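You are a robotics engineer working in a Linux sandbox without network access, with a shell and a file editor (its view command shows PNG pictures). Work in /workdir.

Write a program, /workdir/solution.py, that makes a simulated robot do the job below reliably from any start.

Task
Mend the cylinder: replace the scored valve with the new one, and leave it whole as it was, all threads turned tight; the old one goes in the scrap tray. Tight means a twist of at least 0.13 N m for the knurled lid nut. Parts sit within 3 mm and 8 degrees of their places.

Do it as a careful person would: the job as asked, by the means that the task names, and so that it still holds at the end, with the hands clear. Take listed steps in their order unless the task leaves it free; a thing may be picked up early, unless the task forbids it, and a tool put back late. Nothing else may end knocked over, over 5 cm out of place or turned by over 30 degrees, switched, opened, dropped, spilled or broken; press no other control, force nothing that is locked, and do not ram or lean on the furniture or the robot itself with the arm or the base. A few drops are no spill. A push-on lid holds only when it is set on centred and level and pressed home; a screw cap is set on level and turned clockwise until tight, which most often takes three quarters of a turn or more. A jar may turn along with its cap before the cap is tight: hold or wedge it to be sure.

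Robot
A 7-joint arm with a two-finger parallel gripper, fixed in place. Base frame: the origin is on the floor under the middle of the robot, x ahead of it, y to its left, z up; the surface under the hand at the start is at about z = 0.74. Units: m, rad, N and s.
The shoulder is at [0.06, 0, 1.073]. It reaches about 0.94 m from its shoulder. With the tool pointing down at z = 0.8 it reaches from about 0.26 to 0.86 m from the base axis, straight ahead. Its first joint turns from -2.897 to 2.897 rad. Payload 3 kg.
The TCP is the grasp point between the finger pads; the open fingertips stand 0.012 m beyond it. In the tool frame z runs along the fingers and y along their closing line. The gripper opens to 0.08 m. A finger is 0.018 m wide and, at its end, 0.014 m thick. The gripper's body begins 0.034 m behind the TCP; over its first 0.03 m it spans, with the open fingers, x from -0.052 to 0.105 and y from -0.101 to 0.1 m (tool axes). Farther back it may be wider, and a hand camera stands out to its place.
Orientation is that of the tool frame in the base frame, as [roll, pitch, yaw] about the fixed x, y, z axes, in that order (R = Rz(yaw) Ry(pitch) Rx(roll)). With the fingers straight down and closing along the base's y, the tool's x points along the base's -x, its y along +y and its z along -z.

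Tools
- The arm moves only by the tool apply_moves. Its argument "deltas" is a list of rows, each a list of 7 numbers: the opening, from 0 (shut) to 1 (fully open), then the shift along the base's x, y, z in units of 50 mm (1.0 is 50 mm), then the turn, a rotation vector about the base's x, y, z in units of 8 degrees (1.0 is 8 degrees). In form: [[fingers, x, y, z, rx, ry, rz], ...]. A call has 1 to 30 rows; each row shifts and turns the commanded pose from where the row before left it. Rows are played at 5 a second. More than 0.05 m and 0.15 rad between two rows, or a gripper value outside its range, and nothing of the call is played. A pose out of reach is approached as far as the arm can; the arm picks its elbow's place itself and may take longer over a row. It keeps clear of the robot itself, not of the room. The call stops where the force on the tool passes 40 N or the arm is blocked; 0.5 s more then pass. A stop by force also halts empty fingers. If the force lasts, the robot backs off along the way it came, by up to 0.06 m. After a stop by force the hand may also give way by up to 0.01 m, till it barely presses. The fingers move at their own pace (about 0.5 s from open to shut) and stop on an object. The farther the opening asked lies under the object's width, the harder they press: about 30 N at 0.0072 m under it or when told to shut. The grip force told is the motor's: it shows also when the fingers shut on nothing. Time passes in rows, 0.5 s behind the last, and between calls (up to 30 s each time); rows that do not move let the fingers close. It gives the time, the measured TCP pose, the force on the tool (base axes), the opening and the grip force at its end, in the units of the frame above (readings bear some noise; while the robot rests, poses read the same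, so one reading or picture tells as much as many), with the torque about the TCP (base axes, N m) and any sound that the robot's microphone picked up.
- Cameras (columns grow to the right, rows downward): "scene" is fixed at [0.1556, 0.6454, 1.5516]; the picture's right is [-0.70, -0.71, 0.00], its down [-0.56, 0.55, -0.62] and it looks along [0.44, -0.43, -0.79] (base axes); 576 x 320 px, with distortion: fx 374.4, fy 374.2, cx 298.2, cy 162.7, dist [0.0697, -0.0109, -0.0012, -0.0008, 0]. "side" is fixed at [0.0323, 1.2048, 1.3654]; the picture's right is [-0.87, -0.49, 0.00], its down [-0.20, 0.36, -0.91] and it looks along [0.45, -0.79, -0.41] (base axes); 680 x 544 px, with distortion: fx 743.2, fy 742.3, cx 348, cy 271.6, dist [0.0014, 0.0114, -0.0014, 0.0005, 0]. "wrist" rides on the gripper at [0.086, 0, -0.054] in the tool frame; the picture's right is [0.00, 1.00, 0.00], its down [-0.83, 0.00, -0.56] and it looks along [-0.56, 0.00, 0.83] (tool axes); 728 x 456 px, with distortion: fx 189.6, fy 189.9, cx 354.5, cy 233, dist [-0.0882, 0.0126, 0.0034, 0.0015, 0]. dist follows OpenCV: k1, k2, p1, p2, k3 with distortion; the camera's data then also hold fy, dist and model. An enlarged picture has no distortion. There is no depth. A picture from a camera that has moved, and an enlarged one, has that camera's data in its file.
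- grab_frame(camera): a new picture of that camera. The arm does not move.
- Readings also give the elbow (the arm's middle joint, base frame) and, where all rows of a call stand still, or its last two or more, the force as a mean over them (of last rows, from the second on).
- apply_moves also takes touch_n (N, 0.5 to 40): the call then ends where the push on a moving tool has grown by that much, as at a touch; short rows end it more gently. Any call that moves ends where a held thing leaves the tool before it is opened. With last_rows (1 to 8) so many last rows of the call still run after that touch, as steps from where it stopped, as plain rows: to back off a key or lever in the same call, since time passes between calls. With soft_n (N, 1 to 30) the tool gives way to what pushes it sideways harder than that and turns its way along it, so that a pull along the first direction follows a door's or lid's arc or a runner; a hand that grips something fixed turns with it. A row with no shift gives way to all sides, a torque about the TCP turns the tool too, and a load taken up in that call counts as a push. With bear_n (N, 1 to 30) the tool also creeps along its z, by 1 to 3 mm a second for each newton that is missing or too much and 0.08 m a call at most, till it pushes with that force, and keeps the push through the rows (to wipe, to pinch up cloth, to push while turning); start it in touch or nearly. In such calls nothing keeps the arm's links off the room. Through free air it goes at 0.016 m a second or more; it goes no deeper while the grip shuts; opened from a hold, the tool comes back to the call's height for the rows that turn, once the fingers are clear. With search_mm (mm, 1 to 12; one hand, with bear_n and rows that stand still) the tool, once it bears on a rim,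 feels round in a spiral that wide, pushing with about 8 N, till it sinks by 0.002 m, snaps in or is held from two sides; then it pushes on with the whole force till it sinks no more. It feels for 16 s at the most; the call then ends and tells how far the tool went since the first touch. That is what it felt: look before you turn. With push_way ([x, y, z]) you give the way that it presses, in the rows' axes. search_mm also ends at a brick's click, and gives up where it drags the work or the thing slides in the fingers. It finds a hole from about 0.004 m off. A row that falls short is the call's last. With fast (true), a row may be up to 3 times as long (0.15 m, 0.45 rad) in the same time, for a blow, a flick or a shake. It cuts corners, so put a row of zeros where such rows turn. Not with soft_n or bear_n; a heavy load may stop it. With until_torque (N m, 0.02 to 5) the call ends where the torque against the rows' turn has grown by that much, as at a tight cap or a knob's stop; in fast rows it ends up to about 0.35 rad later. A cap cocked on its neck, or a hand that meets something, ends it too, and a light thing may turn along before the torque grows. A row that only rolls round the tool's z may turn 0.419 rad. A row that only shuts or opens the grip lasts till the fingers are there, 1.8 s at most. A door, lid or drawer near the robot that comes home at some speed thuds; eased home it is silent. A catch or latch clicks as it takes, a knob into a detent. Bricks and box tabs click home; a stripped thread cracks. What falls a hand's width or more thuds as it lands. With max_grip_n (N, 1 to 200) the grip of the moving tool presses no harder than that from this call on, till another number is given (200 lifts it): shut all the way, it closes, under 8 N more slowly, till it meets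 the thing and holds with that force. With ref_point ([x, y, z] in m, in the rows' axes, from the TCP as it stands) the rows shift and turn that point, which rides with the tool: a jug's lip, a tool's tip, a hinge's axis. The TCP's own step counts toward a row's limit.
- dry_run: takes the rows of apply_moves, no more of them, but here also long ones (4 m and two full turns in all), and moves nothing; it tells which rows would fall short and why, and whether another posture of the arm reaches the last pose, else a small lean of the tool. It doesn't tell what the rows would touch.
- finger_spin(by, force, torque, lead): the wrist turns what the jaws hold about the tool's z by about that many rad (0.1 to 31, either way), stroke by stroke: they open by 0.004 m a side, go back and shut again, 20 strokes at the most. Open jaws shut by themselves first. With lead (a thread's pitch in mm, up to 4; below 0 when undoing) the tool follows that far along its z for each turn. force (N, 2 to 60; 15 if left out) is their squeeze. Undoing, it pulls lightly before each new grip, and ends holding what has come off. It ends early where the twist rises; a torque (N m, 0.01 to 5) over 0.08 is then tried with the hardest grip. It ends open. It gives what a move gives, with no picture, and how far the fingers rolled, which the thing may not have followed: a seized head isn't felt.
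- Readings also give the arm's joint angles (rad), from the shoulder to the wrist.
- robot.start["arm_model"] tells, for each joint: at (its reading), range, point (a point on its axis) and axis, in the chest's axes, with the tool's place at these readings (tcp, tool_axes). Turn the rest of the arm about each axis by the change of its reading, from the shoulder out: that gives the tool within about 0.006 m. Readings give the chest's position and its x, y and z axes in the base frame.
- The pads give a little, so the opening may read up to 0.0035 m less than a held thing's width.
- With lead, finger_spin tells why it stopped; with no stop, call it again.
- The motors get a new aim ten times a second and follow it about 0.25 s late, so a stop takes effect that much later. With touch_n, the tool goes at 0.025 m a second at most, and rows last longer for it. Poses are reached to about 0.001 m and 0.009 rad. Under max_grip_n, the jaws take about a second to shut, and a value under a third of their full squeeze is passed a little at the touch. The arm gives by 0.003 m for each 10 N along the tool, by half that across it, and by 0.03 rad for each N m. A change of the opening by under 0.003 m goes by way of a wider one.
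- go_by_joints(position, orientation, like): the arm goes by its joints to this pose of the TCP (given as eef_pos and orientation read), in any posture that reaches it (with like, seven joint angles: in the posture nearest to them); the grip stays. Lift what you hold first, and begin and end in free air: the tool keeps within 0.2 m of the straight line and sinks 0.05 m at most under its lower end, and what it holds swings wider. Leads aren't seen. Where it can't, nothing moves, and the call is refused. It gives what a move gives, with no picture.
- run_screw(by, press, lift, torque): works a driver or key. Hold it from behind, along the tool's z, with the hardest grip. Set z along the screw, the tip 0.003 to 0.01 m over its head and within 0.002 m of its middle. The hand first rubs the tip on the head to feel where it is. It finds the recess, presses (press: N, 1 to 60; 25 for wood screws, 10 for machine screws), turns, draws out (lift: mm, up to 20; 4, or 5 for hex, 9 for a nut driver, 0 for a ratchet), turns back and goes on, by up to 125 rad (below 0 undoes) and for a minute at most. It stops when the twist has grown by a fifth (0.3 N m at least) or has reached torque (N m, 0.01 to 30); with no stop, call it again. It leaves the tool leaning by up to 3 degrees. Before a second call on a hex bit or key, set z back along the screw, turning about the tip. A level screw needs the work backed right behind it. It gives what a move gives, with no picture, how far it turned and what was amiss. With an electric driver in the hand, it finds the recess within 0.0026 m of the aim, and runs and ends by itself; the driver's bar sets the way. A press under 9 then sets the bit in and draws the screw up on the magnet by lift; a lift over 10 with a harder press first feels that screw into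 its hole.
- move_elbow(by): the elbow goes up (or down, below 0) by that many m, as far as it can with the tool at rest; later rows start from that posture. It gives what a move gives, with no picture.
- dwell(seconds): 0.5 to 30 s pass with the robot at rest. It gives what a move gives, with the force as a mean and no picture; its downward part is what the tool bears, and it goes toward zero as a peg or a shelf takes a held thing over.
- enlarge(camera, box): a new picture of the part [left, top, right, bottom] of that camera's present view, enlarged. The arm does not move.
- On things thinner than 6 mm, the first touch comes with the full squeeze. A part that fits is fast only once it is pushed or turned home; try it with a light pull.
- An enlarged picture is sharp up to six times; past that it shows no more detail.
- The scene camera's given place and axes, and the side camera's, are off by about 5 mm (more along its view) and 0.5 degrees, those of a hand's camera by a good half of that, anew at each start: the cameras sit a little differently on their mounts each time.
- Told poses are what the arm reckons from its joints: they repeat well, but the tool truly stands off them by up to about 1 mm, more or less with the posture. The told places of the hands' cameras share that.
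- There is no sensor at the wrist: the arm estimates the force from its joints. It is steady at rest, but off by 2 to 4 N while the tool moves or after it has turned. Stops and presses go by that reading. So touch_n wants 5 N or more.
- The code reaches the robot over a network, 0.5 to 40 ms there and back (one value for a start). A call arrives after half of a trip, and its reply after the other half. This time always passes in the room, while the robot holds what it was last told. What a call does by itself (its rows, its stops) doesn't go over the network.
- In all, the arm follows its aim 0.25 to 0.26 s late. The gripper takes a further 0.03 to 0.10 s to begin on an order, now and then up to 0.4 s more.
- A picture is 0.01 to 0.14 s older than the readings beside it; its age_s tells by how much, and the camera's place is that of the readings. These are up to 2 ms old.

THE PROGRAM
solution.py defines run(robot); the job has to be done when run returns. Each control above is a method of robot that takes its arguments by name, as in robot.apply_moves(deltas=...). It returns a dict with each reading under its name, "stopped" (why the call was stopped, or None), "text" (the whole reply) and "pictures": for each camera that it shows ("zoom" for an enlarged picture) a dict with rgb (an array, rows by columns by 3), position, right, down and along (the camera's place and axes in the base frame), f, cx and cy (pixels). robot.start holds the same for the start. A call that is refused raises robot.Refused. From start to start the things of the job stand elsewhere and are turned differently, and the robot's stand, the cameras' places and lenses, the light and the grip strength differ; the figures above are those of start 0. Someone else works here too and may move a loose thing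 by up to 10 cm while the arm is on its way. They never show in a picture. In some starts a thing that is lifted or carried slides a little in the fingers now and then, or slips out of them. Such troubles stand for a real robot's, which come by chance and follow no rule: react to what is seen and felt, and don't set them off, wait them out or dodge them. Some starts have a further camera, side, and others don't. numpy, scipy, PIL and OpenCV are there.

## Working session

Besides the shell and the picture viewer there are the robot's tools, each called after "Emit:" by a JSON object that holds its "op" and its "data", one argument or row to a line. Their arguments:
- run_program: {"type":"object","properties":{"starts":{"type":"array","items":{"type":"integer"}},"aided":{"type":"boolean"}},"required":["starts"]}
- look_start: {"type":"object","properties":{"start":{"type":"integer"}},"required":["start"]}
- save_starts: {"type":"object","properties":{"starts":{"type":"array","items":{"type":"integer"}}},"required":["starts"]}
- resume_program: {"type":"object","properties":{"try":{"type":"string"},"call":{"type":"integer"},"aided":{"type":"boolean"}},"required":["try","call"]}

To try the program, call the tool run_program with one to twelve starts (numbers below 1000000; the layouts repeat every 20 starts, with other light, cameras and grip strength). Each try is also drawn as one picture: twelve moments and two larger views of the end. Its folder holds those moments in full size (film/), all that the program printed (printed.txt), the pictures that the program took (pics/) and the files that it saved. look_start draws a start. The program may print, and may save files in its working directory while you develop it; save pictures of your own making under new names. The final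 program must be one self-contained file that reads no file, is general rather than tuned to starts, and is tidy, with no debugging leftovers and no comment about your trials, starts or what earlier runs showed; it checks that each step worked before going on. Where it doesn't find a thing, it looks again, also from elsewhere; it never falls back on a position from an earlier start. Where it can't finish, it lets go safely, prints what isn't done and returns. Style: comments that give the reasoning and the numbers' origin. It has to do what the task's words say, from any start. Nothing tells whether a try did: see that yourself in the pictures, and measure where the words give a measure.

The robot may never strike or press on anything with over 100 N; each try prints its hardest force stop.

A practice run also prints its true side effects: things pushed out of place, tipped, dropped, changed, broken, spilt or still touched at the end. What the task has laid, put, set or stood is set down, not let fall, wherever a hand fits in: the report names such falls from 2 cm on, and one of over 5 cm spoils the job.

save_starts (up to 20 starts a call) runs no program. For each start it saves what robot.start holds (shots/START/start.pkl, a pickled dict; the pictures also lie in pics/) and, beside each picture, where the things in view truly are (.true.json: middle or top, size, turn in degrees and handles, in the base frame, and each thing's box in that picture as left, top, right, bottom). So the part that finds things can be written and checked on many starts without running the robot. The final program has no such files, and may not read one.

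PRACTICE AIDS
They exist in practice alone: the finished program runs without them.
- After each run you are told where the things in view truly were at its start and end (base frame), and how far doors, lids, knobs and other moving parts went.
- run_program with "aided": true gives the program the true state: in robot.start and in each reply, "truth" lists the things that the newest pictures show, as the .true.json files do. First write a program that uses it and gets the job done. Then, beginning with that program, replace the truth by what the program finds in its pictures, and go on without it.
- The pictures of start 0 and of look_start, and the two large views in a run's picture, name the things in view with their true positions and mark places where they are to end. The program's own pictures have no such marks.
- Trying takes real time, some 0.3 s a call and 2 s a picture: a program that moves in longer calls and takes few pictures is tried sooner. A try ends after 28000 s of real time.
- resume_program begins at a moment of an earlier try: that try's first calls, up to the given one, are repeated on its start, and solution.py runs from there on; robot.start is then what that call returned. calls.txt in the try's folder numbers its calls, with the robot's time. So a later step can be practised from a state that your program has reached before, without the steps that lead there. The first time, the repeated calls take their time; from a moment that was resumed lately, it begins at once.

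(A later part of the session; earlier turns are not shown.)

```bash
cd /workdir && cat src/f_job.py
```

```text
# ---------------------------------------------------------------- handling parts

HOVER = 0.035                   # from this far above a grasp the camera sees the whole part
LEANS = np.radians([0, 15, -15, 30, -30, 44])   # farther, the camera or the box meets the bench
PITCH = 1.0                     # mm; the studs are M6
TIGHT = 0.13                    # N m, as asked
TURNS = 4                       # from where a nut catches its thread to where it meets the lid
THREAD = TURNS * PITCH * MM


def upright_lean(hold):
    """The hand's lean at which a part, at hold in the tool's frame, stands upright."""
    return np.arctan2(hold[0, 2], -hold[2, 2])


def is_square(hold):
    """Whether a part held so can be fitted: within 10 degrees of upright, the jaws across it."""
    return norm(turn_between(hold, FINGERS_DOWN)) < np.radians(10)


def is_home(views, part):
    """Whether the views show the part at its pose, rather than high or propped on an edge.

    Parts that are home measure within 0.8 mm in height. A valve with one side on its
    frame leans by 6 degrees, or seems 1.7 mm high if it is taken to be upright.
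    """
    starts = [part.pose @ pose(np.array(at) * MM)
              for at in itertools.product((0, 1.5, -1.5), (0, 1.5, -1.5), (0, 2, 4))]
    upright, free = (max((fit(views, part.shape, T, freedom) for T in starts), key=by_support)
                     for freedom in (UPRIGHT, FREE))
    T, share = free if free[1] > upright[1] + 0.07 else upright
    off = inv(part.pose) @ aligned(T, part.pose, part.shape.symmetry)
    return (share > 0.55 and norm(off[:2, 3]) < 0.0025 and abs(off[2, 3]) < 0.0013
            and norm(turn_between(np.eye(4), off)) < np.radians(4.5))


class Hand:
    """Takes, carries and puts down the parts."""

    def __init__(self, arm, bench):
        self.arm, self.bench = arm, bench
        self.held = None
        self.hold = None                # the held part's pose in the tool's frame
        self.lay_flat = False           # whether it was gripped lying flat on bench or tray

    def is_clear(self, T, opening, part):
        """Whether the hand and wrist can come straight down to T, touching nothing but part."""
        spread = np.linspace(-0.1, 0.1, 6)
        wrist = wrist_point(T) + list(itertools.product(spread, spread, [-0.08]))
        return not self.bench.touches(np.vstack([apply(T, hand_skin(opening)), wrist]), part)

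    def route(self, goal):
        """Up, across at the lowest height that clears everything, and down."""
        start = self.arm.aim
        if norm((goal - start)[:2, 3]) < 0.01 and norm(turn_between(start, goal)) < 0.2:
            return [goal]
        # A part that has slid to the fingertips hangs up to 0.03 m under the TCP.
        lowest = self.bench.cylinder[2, 3] + STUD_TOP + 0.034
        for z in np.linspace(lowest, self.bench.height + OVERVIEW, 7):
            up, over = (at_height(T, max(z, T[2, 3])) for T in (start, goal))
            if all(self.is_clear(T, WIDEST, self.held) for T in self.arm.path(up, over, 0.02)):
                break
        return [up, over, goal]

    def travel(self, goal):
        for T in self.route(goal):
            self.arm.move(T, 0.025 if self.held else 0.04)

    def visit_cylinder(self, goal):
        """Goes to a pose over the cylinder and measures it from there; follows it if it is gone."""
        bench = self.bench
        local = inv(bench.cylinder) @ goal
        self.travel(goal)
        if not bench.sight_cylinder():
            if not any(bench.sight_cylinder(0.12) for _ in bench.overviews(bench.cylinder[:3, 3])):
                raise Failed("the cylinder is not to be seen")
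            self.travel(bench.cylinder @ local)
            bench.sight_cylinder()

    def can_go(self, T, opening, part):
        """The straight arm is 0.719 m from shoulder to wrist."""
        return (norm(wrist_point(T) - SHOULDER) < 0.716 and abs(wrist_turn(T)) < 2.75
                and self.is_clear(T, opening, part) and self.arm.reaches(self.route(T)))

    def grasps(self, part):
        """Ways to grip the part, as (cost, hand pose, opening); the square one costs least."""
        T, size = part.pose, part.shape.size
        tumbled = lean_of(T) > 0.7
        half = T[2, 3] - apply(T, part.shape.points)[:, 2].min() if tumbled else size[2] / 2
        for turn in np.radians(range(0, 360, 15 if part.is_round else 90)):
            side = T @ pose(turn=(0, 0, turn))
            crosswise = abs(np.sin(turn)) > 0.5 and not part.is_round
            width, roll = size[0 if crosswise else 1], np.arcsin(np.clip(side[2, 1], -1, 1))
            if abs(roll) > 0.5 or width > WIDEST - 0.012:
                continue
            skews = [0] if part.is_round else [0, 0.4, -0.4]    # the jaws turn a box square
            for lean, skew, slack, raised, aside in itertools.product(
                    LEANS, skews, (0.012, 0.005), (0, 0.003, 0.006), (0, 0.27, -0.27)):
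                gap = raised + (0.0017 if lean else part.tip_gap)
                opening = round(width + slack + abs(skew) * size[0] * 0.8, 3)
                rise = gap - half + FINGERTIP * np.cos(lean) + PAD * abs(np.sin(lean))
                yaw = heading(side) + skew
                at = apply(level(T[:3, 3], yaw), (aside * size[0], 0, rise))
                hand = hand_pose(at, yaw, lean, roll)
                hold = inv(hand) @ T
                if gap > 2 * half - 0.003 or opening > WIDEST or abs(hold[0, 3]) > 0.45 * size[0]:
                    continue
                needed = upright_lean(hold)
                left_over = abs(needed - np.clip(needed, LEANS.min(), LEANS.max()))
                failures = sum(norm(turn_between(hand, bad)) < 0.3
                               and norm((hand - bad)[:3, 3]) < 0.01 for bad in part.bad_grasps)
                # Off the tool's axis, a part that is turned over would be let go in mid air.
                off_middle = 60 * abs(hold[0, 3]) if tumbled else abs(aside)
                cost = (3 * left_over + (crosswise or abs(needed) > 0.15) + 0.5 * abs(lean)
                        + 3 * abs(skew) + 3 * abs(roll) + 80 * raised - 30 * slack + off_middle
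                        + 1.5 * failures + 0.05 * abs(wrap(yaw - yaw_of(self.bench.cylinder))))
                yield cost, hand, opening

    def choose_grasp(self, part):
        top = part.pose[:3, 3] + UP * part.shape.size[2] / 2
        for _, hand, opening in sorted(self.grasps(part), key=lambda grasp: grasp[0]):
            eye = (hand @ self.arm.mount)[:3, 3] + UP * HOVER
            if not self.bench.hides(top, eye, part) and self.can_go(hand, opening, part):
                return hand, opening
        raise Failed(f"the hand cannot get at the {part.name} where it lies")

    def straddle(self, part):
        """Sets the open jaws round the part, after a last look that it is still there."""
        arm, planned = self.arm, part.pose
        hand, opening = self.choose_grasp(part)
        arm.opening = opening
        go = self.visit_cylinder if self.is_on_stud(part) else self.travel
        go(shifted(hand, UP * HOVER))
        if not self.bench.sight(part):
            raise Setback("it is no longer where it was")
        shift, turn = (part.pose - planned)[:3, 3], turn_between(planned, part.pose)
        if part.is_round:
            turn = np.cross(planned[:3, 2], part.pose[:3, 2])
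        if norm(shift) > 0.005 or norm(turn) > 0.2 or lean_of(inv(planned) @ part.pose) > 0.2:
            raise Setback("it lies otherwise than it seemed to")
        hand = nudged(hand, [*shift, turn[2]], UPRIGHT)
        if not arm.feel(hand):
            arm.settle(hand)
        elif arm.tool[2, 3] < hand[2, 3] + 0.003:
            arm.move(shifted(arm.aim, UP * MM))
        else:
            part.bad_grasps.append(hand)
            raise Setback("the fingers met something beside it")

    def is_on_stud(self, part):
        x, y, z = apply(inv(self.bench.cylinder), part.pose[:3, 3])
        return part.is_round and z > LID_TOP and norm(np.array(STUDS) * MM - (x, y)).min() < 0.004

    def unscrew(self):
        if "come off" not in self.arm.spin(-3 * TURNS, lead=-PITCH):
            raise Setback("it did not come off its stud")

    def resists(self):
        """Whether the nut between the jaws withstands a twist of more than TIGHT.

        The wrist's torque reading wanders by about 0.05 N m, so it takes three of four tries.
        """
        arm, start, opening, felt = self.arm, self.arm.aim, self.arm.opening, 0
        for _ in range(4):
            arm.grip(0)
            felt += not arm.play([start @ pose(turn=UP * a) for a in (0.05, 0.1, 0.15, 0.2)],
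                                 until_torque=TIGHT + 0.01)
            arm.grip(opening)
            arm.move(start)
        return felt >= 3

    def tighten(self, nut):
        """Runs the nut down until the pads slip on it; gives whether it was felt to be tight."""
        arm = self.arm
        rise = FINGERTIP + nut.tip_gap - nut.shape.size[2] / 2
        down = hand_pose(apply(self.bench.cylinder @ nut.place, UP * rise), heading(arm.aim))

        def centre(goal):
            arm.grip(nut.shape.size[0] + 0.012)
            arm.move(goal)
            arm.settle(goal)

        centre(shifted(down, UP * THREAD))
        if "nothing" in arm.spin(TURNS + 0.5, lead=PITCH):
            raise Setback("it left the stud")
        for _ in range(3):
            centre(down)
            tight = self.resists()
            # A stop by torque turns the nut back a few degrees, so whole strokes come last.
            arm.spin(1)
            if tight:
                break
        return tight

    def take(self, part):
        arm = self.arm
        self.straddle(part)
        grasp = arm.aim
        self.hold = inv(arm.tool) @ part.pose
        if self.is_on_stud(part):
            self.unscrew()
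        else:
            arm.grip(0)
        # The pads give, so the opening reads up to 3.5 mm under the width.
        if abs(part.shape.size[:2] - 0.001 - arm.width).min() > 0.003:
            part.bad_grasps.append(grasp)
            raise Setback("the jaws did not shut on it")
        # Shutting has centred the part and laid two of its sides against the pads.
        across = self.hold[1, :2]
        turn = np.arctan2(across[1], across[0])
        turn -= 0 if part.is_round else wrap(turn, np.pi / 2)
        side = self.hold[:3, :2] @ (np.cos(turn), np.sin(turn))
        self.hold = nudged(self.hold, [-self.hold[1, 3], *np.cross(side, (0, 1, 0))], (1, 3, 4, 5))
        self.held = part
        self.lay_flat = lean_of(part.pose) < 0.1 and part.pose[2, 3] < self.bench.height + 0.02
        if arm.feel(shifted(arm.aim, UP * max(part.entry, 0.02)), force=12):
            self.held = None
            raise Setback("it is caught on something")
        self.check_hold()
        if self.grip_depth() < 0.004 and self.lay_flat:
            self.set_down(part, grasp)
            raise Setback("it slid to the fingertips")

    def grip_depth(self):
        return FINGERTIP - apply(self.hold, self.held.shape.points)[:, 2].min()

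    def check_hold(self):
        """Measures how the part sits in the jaws; it may have slid down or swung in them."""
        part, shape = self.held, self.held.shape
        view = self.arm.look((self.arm.tool @ self.hold)[:3, 3], 1.3 * shape.radius + 0.005)
        tool = self.arm.tool
        axes = tool[:3, :3]

        def best_fit(freedom, swings=(0,), alongs=(0,)):
            best = None, 0
            drops = (0, 0.6, -0.6, -2, *range(2, 15, 2))
            for swing, along, drop in itertools.product(swings, alongs, drops):
                guess = nudged(tool @ self.hold, (along, swing), (0, 4), axes)
                T, seen = fit([view], shape, shifted(guess, -UP * drop * MM), freedom, axes=axes)
                if seen > best[1] + 0.01 and abs(apply(inv(tool), T[:3, 3])[1]) < 0.003:
                    best = T, seen
            return best

        # Along the line of sight a free fit is 1 to 2 mm unsure, so a plain slide is believed
        # unless the free fit is clearly the better one.
        slid, free = best_fit((1, 2, 5)), best_fit(FREE)
        if max(slid[1], free[1]) < 0.75:
            free = best_fit(FREE, (0, 0.3, -0.3, 0.6, -0.6), (0, 0.004, -0.004))
        best, share = free if free[1] > slid[1] + 0.045 else slid
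        if share < SURE:
            raise Setback("it is not to be seen between the fingers")
        if part.is_round:
            # The pads keep its axis square to the closing line; a picture shows that less well.
            best = nudged(best, np.cross(best[:3, 2], -tool[:3, 1]) * (best[:3, 2] @ tool[:3, 1]),
                          (3, 4, 5))
        part.pose = best
        self.hold = aligned(inv(tool) @ best, FINGERS_DOWN, shape.symmetry)

    def laying_pose(self, part, spots):
        """The hand's pose to lay the held part, as upright as may be, on the first free spot."""
        lean = np.clip(upright_lean(self.hold), LEANS.min(), LEANS.max())
        opening = round(self.arm.width + 0.012, 3)
        forward = yaw_of(self.bench.cylinder)
        for spot, turn in itertools.product(spots, (0, -1, 1)):
            hand = hand_pose((0, 0, 0), forward + turn * np.pi / 2, lean)
            points = apply(hand @ self.hold, part.shape.points)
            foot = min(points[:, 2].min(), apply(hand, hand_skin(opening))[:, 2].min() - MM)
            hand = shifted(hand, spot - np.r_[points[:, :2].mean(0), foot])
            again = hand_pose(spot + UP * (FINGERTIP + part.tip_gap), forward)
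            if self.is_clear(again, opening, part) and self.can_go(hand, opening, part):
                return hand
        raise Failed(f"there is no room to lay the {part.name} down")

    def let_go(self):
        self.held.pose, self.held = self.arm.tool @ self.hold, None
        self.arm.grip(self.arm.width + 0.012)

    def back_off(self):
        self.arm.move(shifted(self.arm.aim, UP * HOVER), 0.015)

    def set_down(self, part, hand):
        """Lowers the part until it is felt to stand, and only then lets go."""
        self.travel(shifted(hand, UP * 0.025))
        for _ in range(3):
            # The force reading drifts in motion, so a stop in mid air is not yet a touch.
            before = self.arm.tool[2, 3]
            touched = self.arm.feel(shifted(hand, -UP * 0.006))
            if not touched or self.arm.tool[2, 3] < hand[2, 3] + 0.002 \
                    or before - self.arm.tool[2, 3] < 0.002:
                break
        self.let_go()
        self.back_off()
        if lean_of(part.pose) < 0.6:
            part.pose = level(part.pose[:3, 3], yaw_of(part.pose))
        if not self.bench.sight(part):
            self.bench.find(part)

    def park(self, part):
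        """Lays the part on bare bench before the cylinder, with room for the fingers round it."""
        bench = self.bench
        room = part.shape.radius + 0.025
        spots = bench.spots[bench.room > room] - UP * MM
        for other in bench.parts:
            if other is not part:
                apart = norm(spots[:, :2] - other.pose[:2, 3])
                spots = spots[apart > room + other.shape.radius + 0.015]
        handy = apply(bench.fixtures[BENCH], (0, 0.14, 0))
        self.set_down(part, self.laying_pose(part, spots[np.argsort(norm(spots - handy))]))
        if lean_of(part.pose) > 0.1:
            raise Setback("it does not stand upright yet")

    def seat(self, part, proud=0.0):
        """Lowers the part into its place on the cylinder, or to proud above it, and lets go."""
        arm, bench = self.arm, self.bench

        def above(height, offset=(0, 0)):
            if not (self.lay_flat and is_square(self.hold)):
                raise Setback("it needs a new grip before it can be fitted")
            return bench.cylinder @ pose((*offset, height)) @ part.place @ inv(self.hold)

        def is_within(height):
            return arm.tool[2, 3] < above(proud + height)[2, 3]

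        self.visit_cylinder(above(part.entry + 0.02))
        self.check_hold()
        # If it stands on an edge, try again round the aim, a little more than the play away.
        ring = [MM * np.array([np.cos(a), np.sin(a)]) for a in np.radians([0, 180, 90, 270])]
        for offset in [(0, 0), (0, 0), *ring]:
            for _ in range(2):
                arm.feel(above(part.entry, offset), force=10)
                before = self.hold
                self.check_hold()
                if norm((self.hold - before)[:3, 3]) < 0.0015:
                    break
            arm.settle(above(part.entry, offset))
            arm.feel(shifted(arm.aim, -UP * (part.entry - proud + 0.004)))
            # The lowest edge to stand on is the valve's frame, 2.5 mm high. Bearing on one
            # stud would twist a big part out of the jaws, so only small ones feel their way.
            if is_within(0.0008) or (not part.is_small or arm.feel_round()) and is_within(0.002):
                return self.let_go()
        arm.feel(above(part.entry + 0.01), force=12)
        raise Setback("it does not go down into its place")

    def inspect(self, part):
        """Checks that the part is home; it takes two views to tell 'high' from 'aside'."""
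        bench = self.bench
        C, views = bench.cylinder, []
        part.pose = C @ part.place
        self.back_off()
        for turn in (0, -np.pi / 2):
            self.travel(hand_pose(apply(C, UP * 0.08), yaw_of(C) + turn))
            view = bench.look(apply(C, UP * 0.02), 0.05)
            # Where the part leaves the cylinder in view, that takes the arm's own error out.
            if part.is_small and (seen := bench.cylinder_in(view, 0.01)) is not None:
                view.camera = C @ inv(seen) @ view.camera
            views.append(view.without(part.shape))
        if not is_home(views, part):
            raise Setback("it does not sit in its place")

    def recover(self, part):
        """After a setback: frees the hand and finds out where the part is."""
        arm = self.arm
        if self.held and arm.width > 0.005:
            return self.park(part)
        if self.held:
            part.pose, self.held = arm.tool @ self.hold, None
        arm.grip(max(arm.opening, arm.width + 0.008))
        arm.move(at_height(arm.aim, max(arm.aim[2, 3], part.pose[2, 3] + HOVER)), 0.015)
        arm.grip(WIDEST)
        if not self.bench.sight(part):
            self.bench.find(part)

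    def handle(self, part, put):
        """Takes the part and puts it by put(part), starting over after each setback."""
        for attempt in range(12):
            try:
                if attempt:
                    self.recover(part)
                self.take(part)
                return put(part)
            except Setback as setback:
                print(f"The {part.name}: {setback}.")
        raise Failed(f"the {part.name} could not be put where it belongs")


# ---------------------------------------------------------------- the job

class Job:
    def __init__(self, robot):
        # Fingertips stay 1.3 mm or more off what a part lies on, and off the valve's frame.
        self.nuts = [Part("nut", nut_shape(), (*stud, 32.5), 2, 13, brass=True) for stud in STUDS]
        self.lid = Part("lid", lid_shape(), (0, 0, 22), 1.3, 21)
        self.chest = Part("chest", chest_shape(), (0, 0, 9), 2.5, 39)
        self.old = Part("scored valve", valve_shape(), (0, 0, 7.5), 4, 6, brass=False)
        self.new = Part("new valve", valve_shape(), (0, 0, 7.5), 4, 6, brass=True)
        self.arm = Arm(robot)
        self.bench = Bench(self.arm, [*self.nuts, self.lid, self.chest, self.old, self.new])
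        self.hand = Hand(self.arm, self.bench)
        self.tight_nuts = 0

    def steps(self):
        def step(part, put):
            return functools.partial(self.hand.handle, part, put)

        return [("find the things", self.look_round),
                *(("take a nut off", step(nut, self.hand.park)) for nut in self.nuts),
                ("take the lid off", step(self.lid, self.hand.park)),
                ("take the chest off", step(self.chest, self.hand.park)),
                ("scrap the scored valve", step(self.old, self.scrap)),
                ("fit the new valve", step(self.new, self.fit_on)),
                ("fit the chest", step(self.chest, self.fit_on)),
                ("fit the lid", step(self.lid, self.fit_on)),
                *(("screw a nut on tight", step(nut, self.screw_on)) for nut in self.nuts),
                ("check the scrap tray", self.check_scrap),
                ("make sure that both nuts are tight", self.check_nuts)]

    def look_round(self):
        self.bench.measure_cylinder()
        for part in (*self.nuts, self.lid, self.chest, self.old):
            part.pose = self.bench.cylinder @ part.place
        self.bench.survey()
        self.bench.find(self.new)

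    def go_to_scrap_tray(self):
        """Goes to where the tray was and looks for it, until it is found under the hand."""
        bench = self.bench
        for _ in range(4):
            was = bench.fixtures[SCRAP_TRAY][:3, 3]
            self.hand.travel(hand_pose(was + UP * 0.1, yaw_of(bench.cylinder)))
            tray = bench.find_scrap_tray(was)
            if norm(tray[:3, 3] - was) < 0.015:
                return tray
        raise Failed("the scrap tray does not stay put")

    def is_scrapped(self, tray):
        """All of the valve is inside the rim, and it lies on the tray's floor."""
        points = apply(inv(tray) @ self.old.pose, self.old.shape.points)
        inside = np.all(abs(points[:, :2]) < SCRAP_TRAY.size[:2] / 2)
        return inside and abs(points[:, 2].min()) < 0.004

    def scrap(self, valve):
        tray = self.go_to_scrap_tray()
        self.hand.check_hold()
        spots = apply(tray, [(0, 0, 0), (0.02, 0, 0), (-0.02, 0, 0)])
        self.hand.set_down(valve, self.hand.laying_pose(valve, spots))
        if not self.is_scrapped(self.go_to_scrap_tray()):
            raise Setback("it is not in the scrap tray")

    def check_scrap(self):
        tray = self.go_to_scrap_tray()
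        if not self.bench.sight(self.old):
            self.bench.find(self.old)
        if not self.is_scrapped(tray):
            self.hand.handle(self.old, self.scrap)

    def fit_on(self, part):
        self.hand.seat(part)
        self.hand.inspect(part)

    def screw_on(self, nut):
        self.hand.seat(nut, proud=THREAD)
        tight = self.hand.tighten(nut)
        self.hand.inspect(nut)
        self.tight_nuts += tight

    def check_nuts(self):
        if self.tight_nuts < len(self.nuts):
            raise Failed("a nut is down on the lid but was not felt to take the whole twist")

    def stand_clear(self):
        """Lays down whatever is still held, and takes the open hand up and away."""
        if self.hand.held and self.arm.width > 0.005:
            self.hand.park(self.hand.held)
        self.arm.grip(max(self.arm.opening, self.arm.width + 0.008))
        self.arm.move(at_height(self.arm.aim, self.bench.height + OVERVIEW))


def run(robot):
    job = Job(robot)
    steps = job.steps()
    troubles = (Failed, Setback, robot.Refused)
    try:
        while steps:
            steps[0][1]()
            steps.pop(0)
        print("The new valve is in, both nuts are tight and the old valve is in the scrap tray.")
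    except troubles as trouble:
        print(f"Stopped, as {trouble}. Not done: {'; '.join(name for name, _ in steps)}.")
    try:
        job.stand_clear()
    except troubles as trouble:
        print(f"The hand could not stand clear, as {trouble}.")
```

```bash
cd /workdir && cat src/e_bench.py
```

```text
# ---------------------------------------------------------------- finding things

BENCH_HEIGHT = 0.74             # as told; measured anew once the cylinder is found
OVERVIEW = 0.3                  # TCP above the bench for wide views; the card is 0.265 high
SURE = 0.65                     # right poses have a support over 0.7, wrong ones under 0.6


class Part:
    def __init__(self, name, shape, place, tip_gap, entry, brass=None):
        self.name, self.shape = name, shape
        self.place = pose(np.array(place) * MM)     # where it belongs, in the cylinder's frame
        self.tip_gap = tip_gap * MM                 # fingertips above its foot when it is gripped
        self.entry = entry * MM                     # this far above its place it is still free
        self.brass = brass                          # tells the two valves apart
        self.is_round = shape.symmetry < np.pi
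        self.is_small = shape.radius < 0.03
        self.pose = None                            # where it was last seen or felt
        self.bad_grasps = []

    def looks(self, view, T):
        """Whether the colours at T suit the part. Brass is a full yellow, or it glares.

        Only the top counts, as the sides mirror the ground. It is over 0.65 brass-like on
        brass parts; on the scored valve, black with bright scores, under 0.35.
        """
        points = apply(T, self.shape.points)
        top = points[points[:, 2] > points[:, 2].max() - 0.003]
        hue, saturation, value = view.colours(0.75 * top + 0.25 * top.mean(0))
        brass = np.mean((abs(hue - 45) < 27) & (saturation * value > 0.15) | (value > 0.85))
        return self.brass is None or self.brass == (brass > 0.5)


class Bench:
    """What stands where, and the looks that find it out."""

    def __init__(self, arm, parts):
        self.arm, self.parts = arm, parts
        self.fixtures = {BENCH: pose(UP * BENCH_HEIGHT)}

    @property
    def cylinder(self):
        """Its y axis points to the robot's side of the bench."""
        return self.fixtures[BODY]

    @property
    def height(self):
        return self.fixtures[BENCH][2, 3]

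    def solids(self, but=None):
        known = [part for part in self.parts if part.pose is not None and part is not but]
        return [*self.fixtures.items(), *((part.shape, part.pose) for part in known)]

    def hides(self, points, eye, but):
        return np.any([shape.hides(T, points, eye) for shape, T in self.solids(but)], 0)

    def covers(self, points, but):
        """Which points lie in or under something."""
        return self.hides(points, points + UP, but)

    def touches(self, points, but):
        return any(shape.hides(T, some, some + UP).any()
                   for some in (points[::23], points) for shape, T in self.solids(but))

    def look(self, point=None, radius=None, at=None):
        view = self.arm.look(point, radius)
        view.screens += self.solids(but=at)
        return view

    def rise_to_view(self, point, yaw):
        """Takes the hand high over a point, or as near to it as the arm reaches up there."""
        out = (point - SHOULDER) * [1, 1, 0]
        z = self.height + OVERVIEW
        goal = hand_pose(SHOULDER + out * np.clip(norm(out), 0.35, 0.72) / norm(out), yaw)
        goal = nudged(goal, [np.clip(wrist_turn(goal), -2.1, 2.1) - wrist_turn(goal)], [5])
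        self.arm.move(at_height(self.arm.aim, max(z, self.arm.aim[2, 3])))
        self.arm.move(at_height(goal, z))

    def overviews(self, point, at=None):
        """Wide views of a point from the front, the side and the back, then from farther off."""
        C = self.cylinder
        for x, y, turn in ((0, 0.05, -1), (0.04, 0, 0), (0, 0, 1), (0.18, 0.05, -1),
                           (-0.18, 0.05, -1), (0, 0.2, -1), (0, -0.12, 1)):
            self.rise_to_view(point + C[:3, :3] @ (x, y, 0), yaw_of(C) + turn * np.pi / 2)
            yield self.look(at=at)

    def spot_cylinder(self, camera):
        """The cylinder's rough pose in one camera's view, or None. The card has green too."""
        z = self.height + PORT_FACE
        for point in green_spots(self.arm.look(camera=camera), z):
            view = self.arm.look(point, 0.12, camera)
            for guess in search(view, WHOLE, pose(point), 0.08):
                T, share = fit([view], WHOLE, guess, UPRIGHT if camera == "wrist" else ON_BENCH)
                if share > 0.6:
                    return aligned(T, level(point, bearing(point) + np.pi / 2), np.pi)
        return None

    def find_cylinder(self):
        for camera in sorted(self.arm.lenses):
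            if (T := self.spot_cylinder(camera)) is not None:
                return T
        for yaw in (0.0, 0.6, 1.2, -0.6, -1.2):
            self.rise_to_view(apply(level(SHOULDER, yaw), (0.55, 0, 0)), yaw)
            if (T := self.spot_cylinder("wrist")) is not None:
                return T
        raise Failed("the cylinder is not to be seen")

    def measure_cylinder(self):
        """Finds the cylinder, and with it how the wrist camera truly sits."""
        arm, C = self.arm, self.find_cylinder()
        self.rise_to_view(apply(C, (0, 0.08, 0)), yaw_of(C) - np.pi / 2)
        views = [arm.look(apply(C, UP * LID_TOP), 0.06)]
        for at, turn in (((0, 0, 0.083), -1), ((0, 0, 0.083), 0), ((0, 0, 0.083), 1),
                         ((0.06, 0.02, 0.15), 0.5), ((0, 0.08, 0.12), 0)):
            for guess in search(views[-1], WHOLE, C, 0.03, count=1):
                C = aligned(fit(views[-1:], WHOLE, guess, ON_BENCH)[0], C, np.pi)
            arm.move(hand_pose(apply(C, at), yaw_of(C) + turn * np.pi / 2))
            views.append(arm.look(apply(C, UP * LID_TOP), 0.05))
        _, C, share = calibrate(views, WHOLE, C, UPRIGHT)
        if share < SURE:
            raise Failed("the close views of the cylinder do not agree")
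        # The pictures leave its height some mm in doubt; a light touch on the lid settles that.
        arm.opening = 0
        above = hand_pose(apply(C, UP * (LID_TOP + FINGERTIP + 0.012)), yaw_of(C))
        arm.move(shifted(above, UP * 0.025))
        arm.move(above)
        touched = arm.feel(shifted(above, -UP * 0.022), force=5)
        felt = arm.tool[2, 3] - FINGERTIP - LID_TOP
        arm.move(shifted(above, UP * 0.025))
        arm.opening = WIDEST
        if touched and abs(felt - C[2, 3]) < 0.008:
            C = at_height(C, felt)
        arm.mount_error, C, _ = calibrate(views, WHOLE, C, ON_BENCH)
        self.fixtures = {BODY: C, BENCH: shifted(C, -UP * PORT_FACE)}

    def mounted(self):
        """The parts that are on the cylinder, the uppermost first."""
        return [part for part in self.parts if part.pose is not None
                and norm((part.pose - self.cylinder @ part.place)[:3, 3]) < 0.006]

    def cylinder_in(self, view, radius):
        """The cylinder's pose in a view, by its uppermost wide face; None if it isn't seen."""
        covers = [(part.shape, part.place) for part in self.mounted() if not part.is_small]
        shape, place = covers[0] if covers else (BODY, np.eye(4))
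        view, expected = view.without(shape), self.cylinder @ place
        guesses = [expected, *search(view, shape, expected, radius)]
        T, share = max((fit([view], shape, guess, ON_BENCH) for guess in guesses),
                       key=lambda found: edge_length(view, shape, found[0]))
        return aligned(T, expected, np.pi) @ inv(place) if share > 0.6 else None

    def sight_cylinder(self, radius=0.03):
        """Measures it again: it is not bolted down, and told poses vary with the posture."""
        view = self.look(apply(self.cylinder, UP * 0.015), 0.02 + radius)
        C = self.cylinder_in(view, radius)
        if C is not None:
            for part in self.mounted():
                part.pose = C @ inv(self.cylinder) @ part.pose
            self.fixtures[BODY] = C
        return C is not None

    def survey(self):
        """Notes what the hand must keep clear of, and where parts can be laid down."""
        ground = self.fixtures[BENCH]
        self.rise_to_view(apply(ground, (0, 0.08, 0)), yaw_of(ground) - np.pi / 2)
        view = self.look()
        if (foot := card_foot(view, ground)) is not None:
            self.fixtures[CARD] = foot @ pose(turn=(CARD_LEAN, 0, 0))
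        self.spots, self.room = bare_ground(view, apply(ground, UP * MM))
        self.spot_tray(view, PARTS_TRAY, ground[:3, 3])
        if not self.spot_tray(view, SCRAP_TRAY, ground[:3, 3]):
            self.find_scrap_tray(ground[:3, 3])

    def spot_tray(self, view, shape, near):
        """The scrap tray is a strong yellow (hue 45) and the parts tray blue (hue 212)."""
        hue, saturation = (45, 0.6) if shape is SCRAP_TRAY else (212, 0.3)
        for guess in search(view, shape, at_height(pose(near), self.height + 0.004), 0.4, count=4):
            T, share = fit([view], shape, guess, ON_BENCH, (6, 4, 3, 2, 2))
            seen = np.median(view.colours(apply(T, shape.points * [0.7, 0.7, 0])), 1)
            if share > 0.4 and abs(seen[0] - hue) < 20 and seen[1] > saturation:
                self.fixtures[shape] = T
                return True
        return False

    def find_scrap_tray(self, near):
        self.fixtures.pop(SCRAP_TRAY, None)
        views = itertools.chain([self.look()], self.overviews(near))
        if not any(self.spot_tray(view, SCRAP_TRAY, near) for view in views):
            raise Failed("the scrap tray is not to be seen")
        return self.fixtures[SCRAP_TRAY]

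    def ground(self, points, but):
        """The height of the top of whatever stands at these points, found by halving."""
        z = np.full(len(points), self.height + 0.06)
        for step in 0.032 / 2 ** np.arange(11):
            z += np.where(self.covers(np.column_stack([points[:, :2], z]), but), step, -step)
        return z

    def clearance(self, part, T):
        """How far the part's lowest point would be above what is under most of it."""
        ground = self.ground(apply(T, part.shape.points[::8] * 0.7), part)
        return apply(T, part.shape.points)[:, 2].min() - np.median(ground)

    def matches(self, view, part, near, radius):
        """Poses that the part may have within radius of a pose, each with a weight.

        One view judges distance and lean poorly, so poses at rest on a surface count most.
        """
        shape, pixel = part.shape, view.project(near[:3, 3])
        around = near[:3, 3] + radius * np.array([*itertools.product((-1, 0, 1), (-1, 0, 1), [0])])
        resting = []
        for ground, rest in itertools.product(np.unique(self.ground(around, part)), shape.rests):
            at = view.on_plane(pixel, ground - apply(rest, shape.points)[:, 2].min())
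            resting += [fit([view], shape, guess, ON_BENCH)
                        for guess in search(view, shape, pose(at) @ rest, radius, count=2)]
        resting.append(fit([view], shape, shifted(near, -UP * self.clearance(part, near)), ON_BENCH))
        resting = [polish(view, shape, T, ON_BENCH)
                   for T, share in sorted(resting, key=by_support, reverse=True)[:5] if share > 0.35]
        for T, share in resting:
            if share > SURE and abs(self.clearance(part, T)) < MM:
                yield T, share, 1.0
        place = self.cylinder @ part.place
        if norm((place - near)[:2, 3]) < 1.5 * radius:      # it may hang on the studs
            for height in np.arange(0.002, part.entry, 0.003):
                T, _ = fit([view], shape, shifted(place, UP * height), [2])
                T, share = fit([view], shape, T, ON_BENCH, (1, 0.7, 0.5))
                if share > SURE and T[2, 3] > place[2, 3] + 0.0018:
                    yield T, share, 1.0
        for start in (near, *(T for T, _ in resting[:3])):
            T, share = fit([view], shape, start, FREE, (3, 2, 1.5, 1, 0.7, 0.5, 0.5))
            # Propped on something, it may be off the ground by as much as its lean makes up.
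            gap = self.clearance(part, T)
            slack = 0.0015 + 0.5 * shape.radius * abs(np.sin(2 * lean_of(T)))
            if share > SURE + 0.1 and (abs(gap) < slack or lean_of(T) < 0.2 and 0 < gap < 0.04):
                yield T, share, 0.7

    def recognise(self, part, near, radius):
        """Looks closely for the part; gives the best match's support and pose, or 0 and None."""
        shape = part.shape
        view = self.look(near[:3, 3], shape.radius + radius, at=part)
        best, found = 30, (0, None)         # chance matches on the cylinder explain up to 25 mm
        for T, share, weight in self.matches(view, part, near, radius):
            merit = weight * edge_length(view, shape, T)
            if merit > best and part.looks(view, T) and not self.is_other(view, T[:3, 3], part):
                if part.is_round and abs(T[2, 2]) < 0.98:
                    T = T @ pose(turn=(0, 0, np.arctan2(-T[2, 1], -T[2, 0])))   # y level, to grip
                elif lean_of(T) < 0.5:
                    T = aligned(T, near, shape.symmetry)
                best, found = merit, (share, T)
        return found

    def is_other(self, view, point, part):
        """Whether what is seen at this point is another small part, known to lie there."""
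        return part.is_small and any(
            norm(view.on_plane(view.project(point), other.pose[2, 3]) - other.pose[:3, 3]) < 0.011
            and not self.covers(other.pose[:3, 3] + UP * 0.012, other)
            for other in self.parts if other is not part and other.is_small and other.pose is not None)

    def sight(self, part):
        """Whether the part is about where it should be, as seen from where the hand is."""
        _, T = self.recognise(part, part.pose, 0.012)
        if T is not None:
            part.pose = T
        return T is not None

    def find(self, part):
        """Searches round where the part last was, or else round the cylinder."""
        last = self.cylinder if part.pose is None else part.pose
        middle = np.r_[last[:2, 3], self.height + part.shape.size[2] / 2]
        best = 0
        for view in self.overviews(middle, at=part):
            # The cylinder does not screen here, since the part may lie on top of it.
            view.screens = [view.screens[0]] + [s for s in view.screens if s[0] is CARD]
            points = [p for p in lone_spots(view, middle) if not self.is_other(view, p, part)][:8]
            if not part.is_small:
                points[:0] = [T[:3, 3] for T in search(view, part.shape, pose(middle), 0.3)]
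            for point in [*points, (self.cylinder @ part.place)[:3, 3]]:
                # It lies where the line of sight first comes down on something.
                ray = np.array([view.on_plane(view.project(point), self.height + z)
                                for z in np.arange(0.12, -0.002, -MM)])
                at = ray[self.covers(ray - UP * part.shape.size[2] / 2, part).argmax()]
                share, T = self.recognise(part, level(at, yaw_of(last)),
                                          0.02 if part.is_small else 0.039)
                if share > best:
                    best, part.pose = share, T
                if best > SURE + 0.1:
                    return
        if not best:
            raise Failed(f"the {part.name} is not to be seen")
```

```bash
cd /workdir && cat src/a_geom.py src/b_shapes.py src/b_zparts.py && cat tmp/ed.py
```

```text
"""Replaces the scored slide valve of a model steam cylinder with the new one.

Nuts, lid and chest come off and are laid on bare bench; the old valve goes in the scrap
tray; the new valve, chest, lid and nuts go on, in the order of the instruction card.
The fits leave about 0.5 mm of play, so every pose comes from matching a part's edges in
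enlarged wrist pictures: before it is gripped, in the hand, and again once it is let go.
"""
import copy
import functools
import itertools

import cv2
import numpy as np
from scipy import ndimage
from scipy.spatial.transform import Rotation

MM = 0.001
UP = np.array([0.0, 0.0, 1.0])


class Setback(Exception):
    """A step did not go as meant; it can be tried again after a fresh look."""


class Failed(Exception):
    """Trying again has not helped, or cannot."""


# ---------------------------------------------------------------- poses (4 x 4)

def pose(at=(0, 0, 0), turn=(0, 0, 0)):
    T = np.eye(4)
    T[:3, :3] = cv2.Rodrigues(np.array(turn, float))[0]
    T[:3, 3] = at
    return T


def level(at, yaw):
    return pose(at, (0, 0, yaw))


def inv(T):
    return np.linalg.inv(T)


def apply(T, points):
    return np.asarray(points, float) @ T[:3, :3].T + T[:3, 3]


def shifted(T, by):
    return pose(by) @ T


def at_height(T, z):
    return shifted(T, UP * (z - T[2, 3]))


def yaw_of(T):
    return np.arctan2(T[1, 0], T[0, 0])


def lean_of(T):
    return np.arccos(np.clip(T[2, 2], -1, 1))


def aligned(T, like, symmetry):
    """T turned about its own z, in steps of symmetry, to face as like does."""
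    yaw = yaw_of(inv(like) @ T)
    return T @ pose(turn=(0, 0, wrap(yaw, symmetry) - yaw))


def turn_between(A, B):
    """Rotation vector, in base axes, that takes A's axes to B's."""
    return Rotation.from_matrix(B[:3, :3] @ A[:3, :3].T).as_rotvec()


def wrap(angle, period=2 * np.pi):
    return (angle + period / 2) % period - period / 2


def norm(v):
    return np.linalg.norm(v, axis=-1)


# ---------------------------------------------------------------- shapes

class Shape:
    """A thing's sharp edges, and the solids that can hide them. Built in mm, kept in m."""

    def __init__(self, size=(0, 0, 0), symmetry=np.pi, face=None):
        self.size = np.array(size) * MM
        self.radius = norm(self.size[:2]) / 2
        self.symmetry = symmetry        # the turn about z after which it looks the same
        self.face = face                # height of the face to search by, if not the top
        self.points, self.along = np.zeros((0, 3)), np.zeros((0, 3))
        self.boxes, self.rounds = [], []
        self.rests = [np.eye(4)]        # the ways it can come to lie

    def _add(self, points, along):
        self.points = np.vstack([self.points, points * MM])
        self.along = np.vstack([self.along, np.broadcast_to(along, points.shape)])
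        return self

    def line(self, a, b):
        a, b = np.array(a, float), np.array(b, float)
        count = max(int(norm(b - a) / max(1.0, self.radius / MM / 35)), 2)
        return self._add(np.linspace(a, b, count + 2)[1:-1], (b - a) / norm(b - a))

    def rectangle(self, length, width, z, y=0.0, x=0.0):
        corners = [(x + sx * length / 2, y + sy * width / 2, z)
                   for sx, sy in ((-1, -1), (1, -1), (1, 1), (-1, 1))]
        for k in range(4):
            self.line(corners[k - 1], corners[k])
        return self

    def circle(self, diameter, z, at=(0, 0)):
        a = np.linspace(0, 2 * np.pi, int(4 * diameter), endpoint=False)
        ring = np.column_stack([np.cos(a), np.sin(a), 0 * a])
        return self._add(ring * diameter / 2 + [*at, z], np.cross(UP, ring))

    def solid(self, low, high):
        self.boxes.append((np.minimum(low, high) * MM, np.maximum(low, high) * MM))
        return self

    def block(self, length, width, foot, top, y=0.0):
        self.rectangle(length, width, top, y).rectangle(length, width, foot, y)
        for x, side in itertools.product((-length / 2, length / 2), (y - width / 2, y + width / 2)):
            self.line((x, side, foot), (x, side, top))
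        return self.solid((-length / 2, y - width / 2, foot), (length / 2, y + width / 2, top))

    def round(self, diameter, foot, top, at=(0, 0)):
        self.rounds.append((np.array(at) * MM, diameter / 2 * MM, foot * MM, top * MM))
        return self

    def outline(self, eye):
        """Edge points and directions seen from eye (own frame), round flanks included."""
        points, along = [self.points], [self.along]
        for at, radius, foot, top in self.rounds:
            to_eye = eye[:2] - at
            spread = np.arccos(min(radius / (norm(to_eye) + 1e-9), 1.0))
            for a in np.arctan2(to_eye[1], to_eye[0]) + np.array([-spread, spread]):
                xy = at + radius * np.array([np.cos(a), np.sin(a)])
                points.append(np.linspace([*xy, foot], [*xy, top], int((top - foot) / MM))[1:-1])
                along.append(np.tile(UP, (len(points[-1]), 1)))
        points, along = np.vstack(points), np.vstack(along)
        sight = (eye - points) / norm(eye - points)[:, None]
        seen = ~self.hides(np.eye(4), points, eye) & (norm(np.cross(sight, along)) > 0.25)
        return points[seen], along[seen]

    def hides(self, T, points, eye):
        """Which points the solids, standing at T, hide from eye."""
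        skin = 0.05 * MM                # an edge must not be hidden by its own solid
        p = apply(inv(T), points)
        ray = apply(inv(T), eye) - p + 1e-12
        hidden = np.zeros(p.shape[:-1], bool)
        for low, high in self.boxes:
            a, b = (low + skin - p) / ray, (high - skin - p) / ray
            hidden |= (np.maximum(np.minimum(a, b).max(-1), 0)
                       < np.minimum(np.maximum(a, b).min(-1), 1))
        for at, radius, foot, top in self.rounds:
            q, d = p[..., :2] - at, ray[..., :2]
            nearest = -np.sum(q * d, -1) / norm(d) ** 2
            gap = norm(q + nearest[..., None] * d)
            half = np.sqrt(np.maximum((radius - skin) ** 2 - gap ** 2, 0)) / norm(d)
            a, b = (foot + skin - p[..., 2]) / ray[..., 2], (top - skin - p[..., 2]) / ray[..., 2]
            hidden |= (np.maximum(np.maximum(nearest - half, np.minimum(a, b)), 0)
                       < np.minimum(nearest + half, np.maximum(a, b)))
        return hidden

    def skin(self, spacing):
        """Points all over the boxes, at most about spacing (m) apart."""
        points = []
        for low, high in self.boxes:
            counts = np.clip((high - low) / spacing + 2, 2, 16).astype(int)
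            grid = np.array(list(itertools.product(*map(np.linspace, low, high, counts))))
            points.append(grid[np.any((grid == low) | (grid == high), 1)])
        return np.vstack(points)


# Sizes in mm, measured on the parts. Each part's frame is at its middle with x along the
# cylinder's axis; the cylinder's own frame is at the middle of the face that the valve is on.
STUDS = ((-29, -15), (29, 15))
PORT_FACE = 0.062               # above the bench
LID_TOP = 0.026                 # above the port face
STUD_TOP = 0.036


def nut_shape():
    """A knurled ring on a narrower collar; the knurl is taken at its mean diameter."""
    shape = Shape((19, 19, 13), symmetry=0.01).round(18.6, -3.62, 6.5).round(12.4, -6.5, -3.62)
    # After a fall it may lie on the rims of collar and ring, on its side, or on its top.
    shape.rests += [pose(turn=(0, lean, 0)) for lean in np.radians([48, 90, 180])]
    shape.circle(18.6, 6.5).circle(18.6, -3.62).circle(12.4, -6.5)
    return shape.circle(6.6, 6.5).circle(6.6, -6.5)


def lid_shape():
    shape = Shape((76, 54, 8)).block(76, 54, -4, 4).rectangle(32, 24, 4)
    for stud in STUDS:
        shape.circle(6.8, 4, stud)
    return shape


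def chest_shape():
    shape = Shape((76, 54, 18)).block(76, 54, -9, 9).rectangle(40, 34, 9)
    for stud in STUDS:
        shape.circle(7, 9, stud)
    return shape


def valve_shape():
    """A base and two cheeks, with the chest's rod between them; drawn halfway up its bevels."""
    shape = Shape((24, 22, 15)).block(23.6, 21.7, -7.5, 0)
    shape.rests += [pose(turn=turn) for turn in np.radians([(90, 0, 0), (0, 90, 0), (180, 0, 0)])]
    return shape.block(23.6, 7.5, 0, 7.5, -7.1).block(23.6, 7.5, 0, 7.5, 7.1)


def whole_shape():
    """What shows of the cylinder while it is together."""
    shape = Shape((76, 54, 39), face=LID_TOP).block(76, 54, 18, 26).rectangle(32, 24, 26)
    shape.solid((-38, -27, 0), (38, 27, 26)).rectangle(76, 54, 0)
    for stud in STUDS:
        shape.round(18.6, 28.9, 39, stud).circle(6.6, 39, stud)
    return shape


def body_shape():
    """The stripped cylinder: port face, three ports and studs; then what is under them."""
    shape = Shape((76, 54, 36), face=0).rectangle(76, 54, 0).rectangle(4.5, 14, 0)
    shape.rectangle(2.5, 14, 0, x=-7).rectangle(2.5, 14, 0, x=7)
    for stud in STUDS:
        shape.round(6, 0, 35, stud).circle(4, 36, stud)
    for side in (-1, 1):                            # the frame round the valve
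        shape.solid((side * 12.6, -13.5, 0), (side * 14.5, 13.5, 2.5))
        shape.solid((-14.5, side * 11.6, 0), (14.5, side * 13.5, 2.5))
    for x, y, top in ((38, 27, 0), (42, 19, -5), (31, 28, -40), (75, 55, -46)):
        shape.solid((-x, -y, -62), (x, y, top))     # block, end covers, foot, base plate
    return shape.solid((-51, -5, -27), (0, 5, -17)).solid((-73, -2, -24), (0, 2, -20))  # its rod


def tray_shape(length, width):
    """The frame is on the floor, which like the rim is 4 thick."""
    shape = Shape((length, width, 13)).rectangle(length, width, 9).rectangle(length, width, -4)
    shape.rectangle(length - 8, width - 8, 9)
    x, y = length / 2, width / 2
    for side in (-1, 1):
        shape.solid((side * x, -y, -4), (side * (x - 4), y, 9))
        shape.solid((-x, side * y, -4), (x, side * (y - 4), 9))
    return shape.solid((-x, -y, -4), (x, y, 0))


WHOLE, BODY = whole_shape(), body_shape()
SCRAP_TRAY, PARTS_TRAY = tray_shape(130, 110), tray_shape(240, 230)
BENCH = Shape().solid((-2000, -2000, -1000), (2000, 2000, 0))
CARD = Shape().solid((-215, -150, -100), (215, 0, 300))     # A3; the frame is at its foot
CARD_LEAN = np.radians(26)
def sub(f,a,b):
    f='/workdir/'+f; s=open(f).read(); assert s.count(a)==1,(f,a,s.count(a)); open(f,'w').write(s.replace(a,b))
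def between(f,a,b,new):
    f='/workdir/'+f; s=open(f).read(); i=s.index(a); j=s.index(b,i) if b else len(s); open(f,'w').write(s[:i]+new+s[j:])
```

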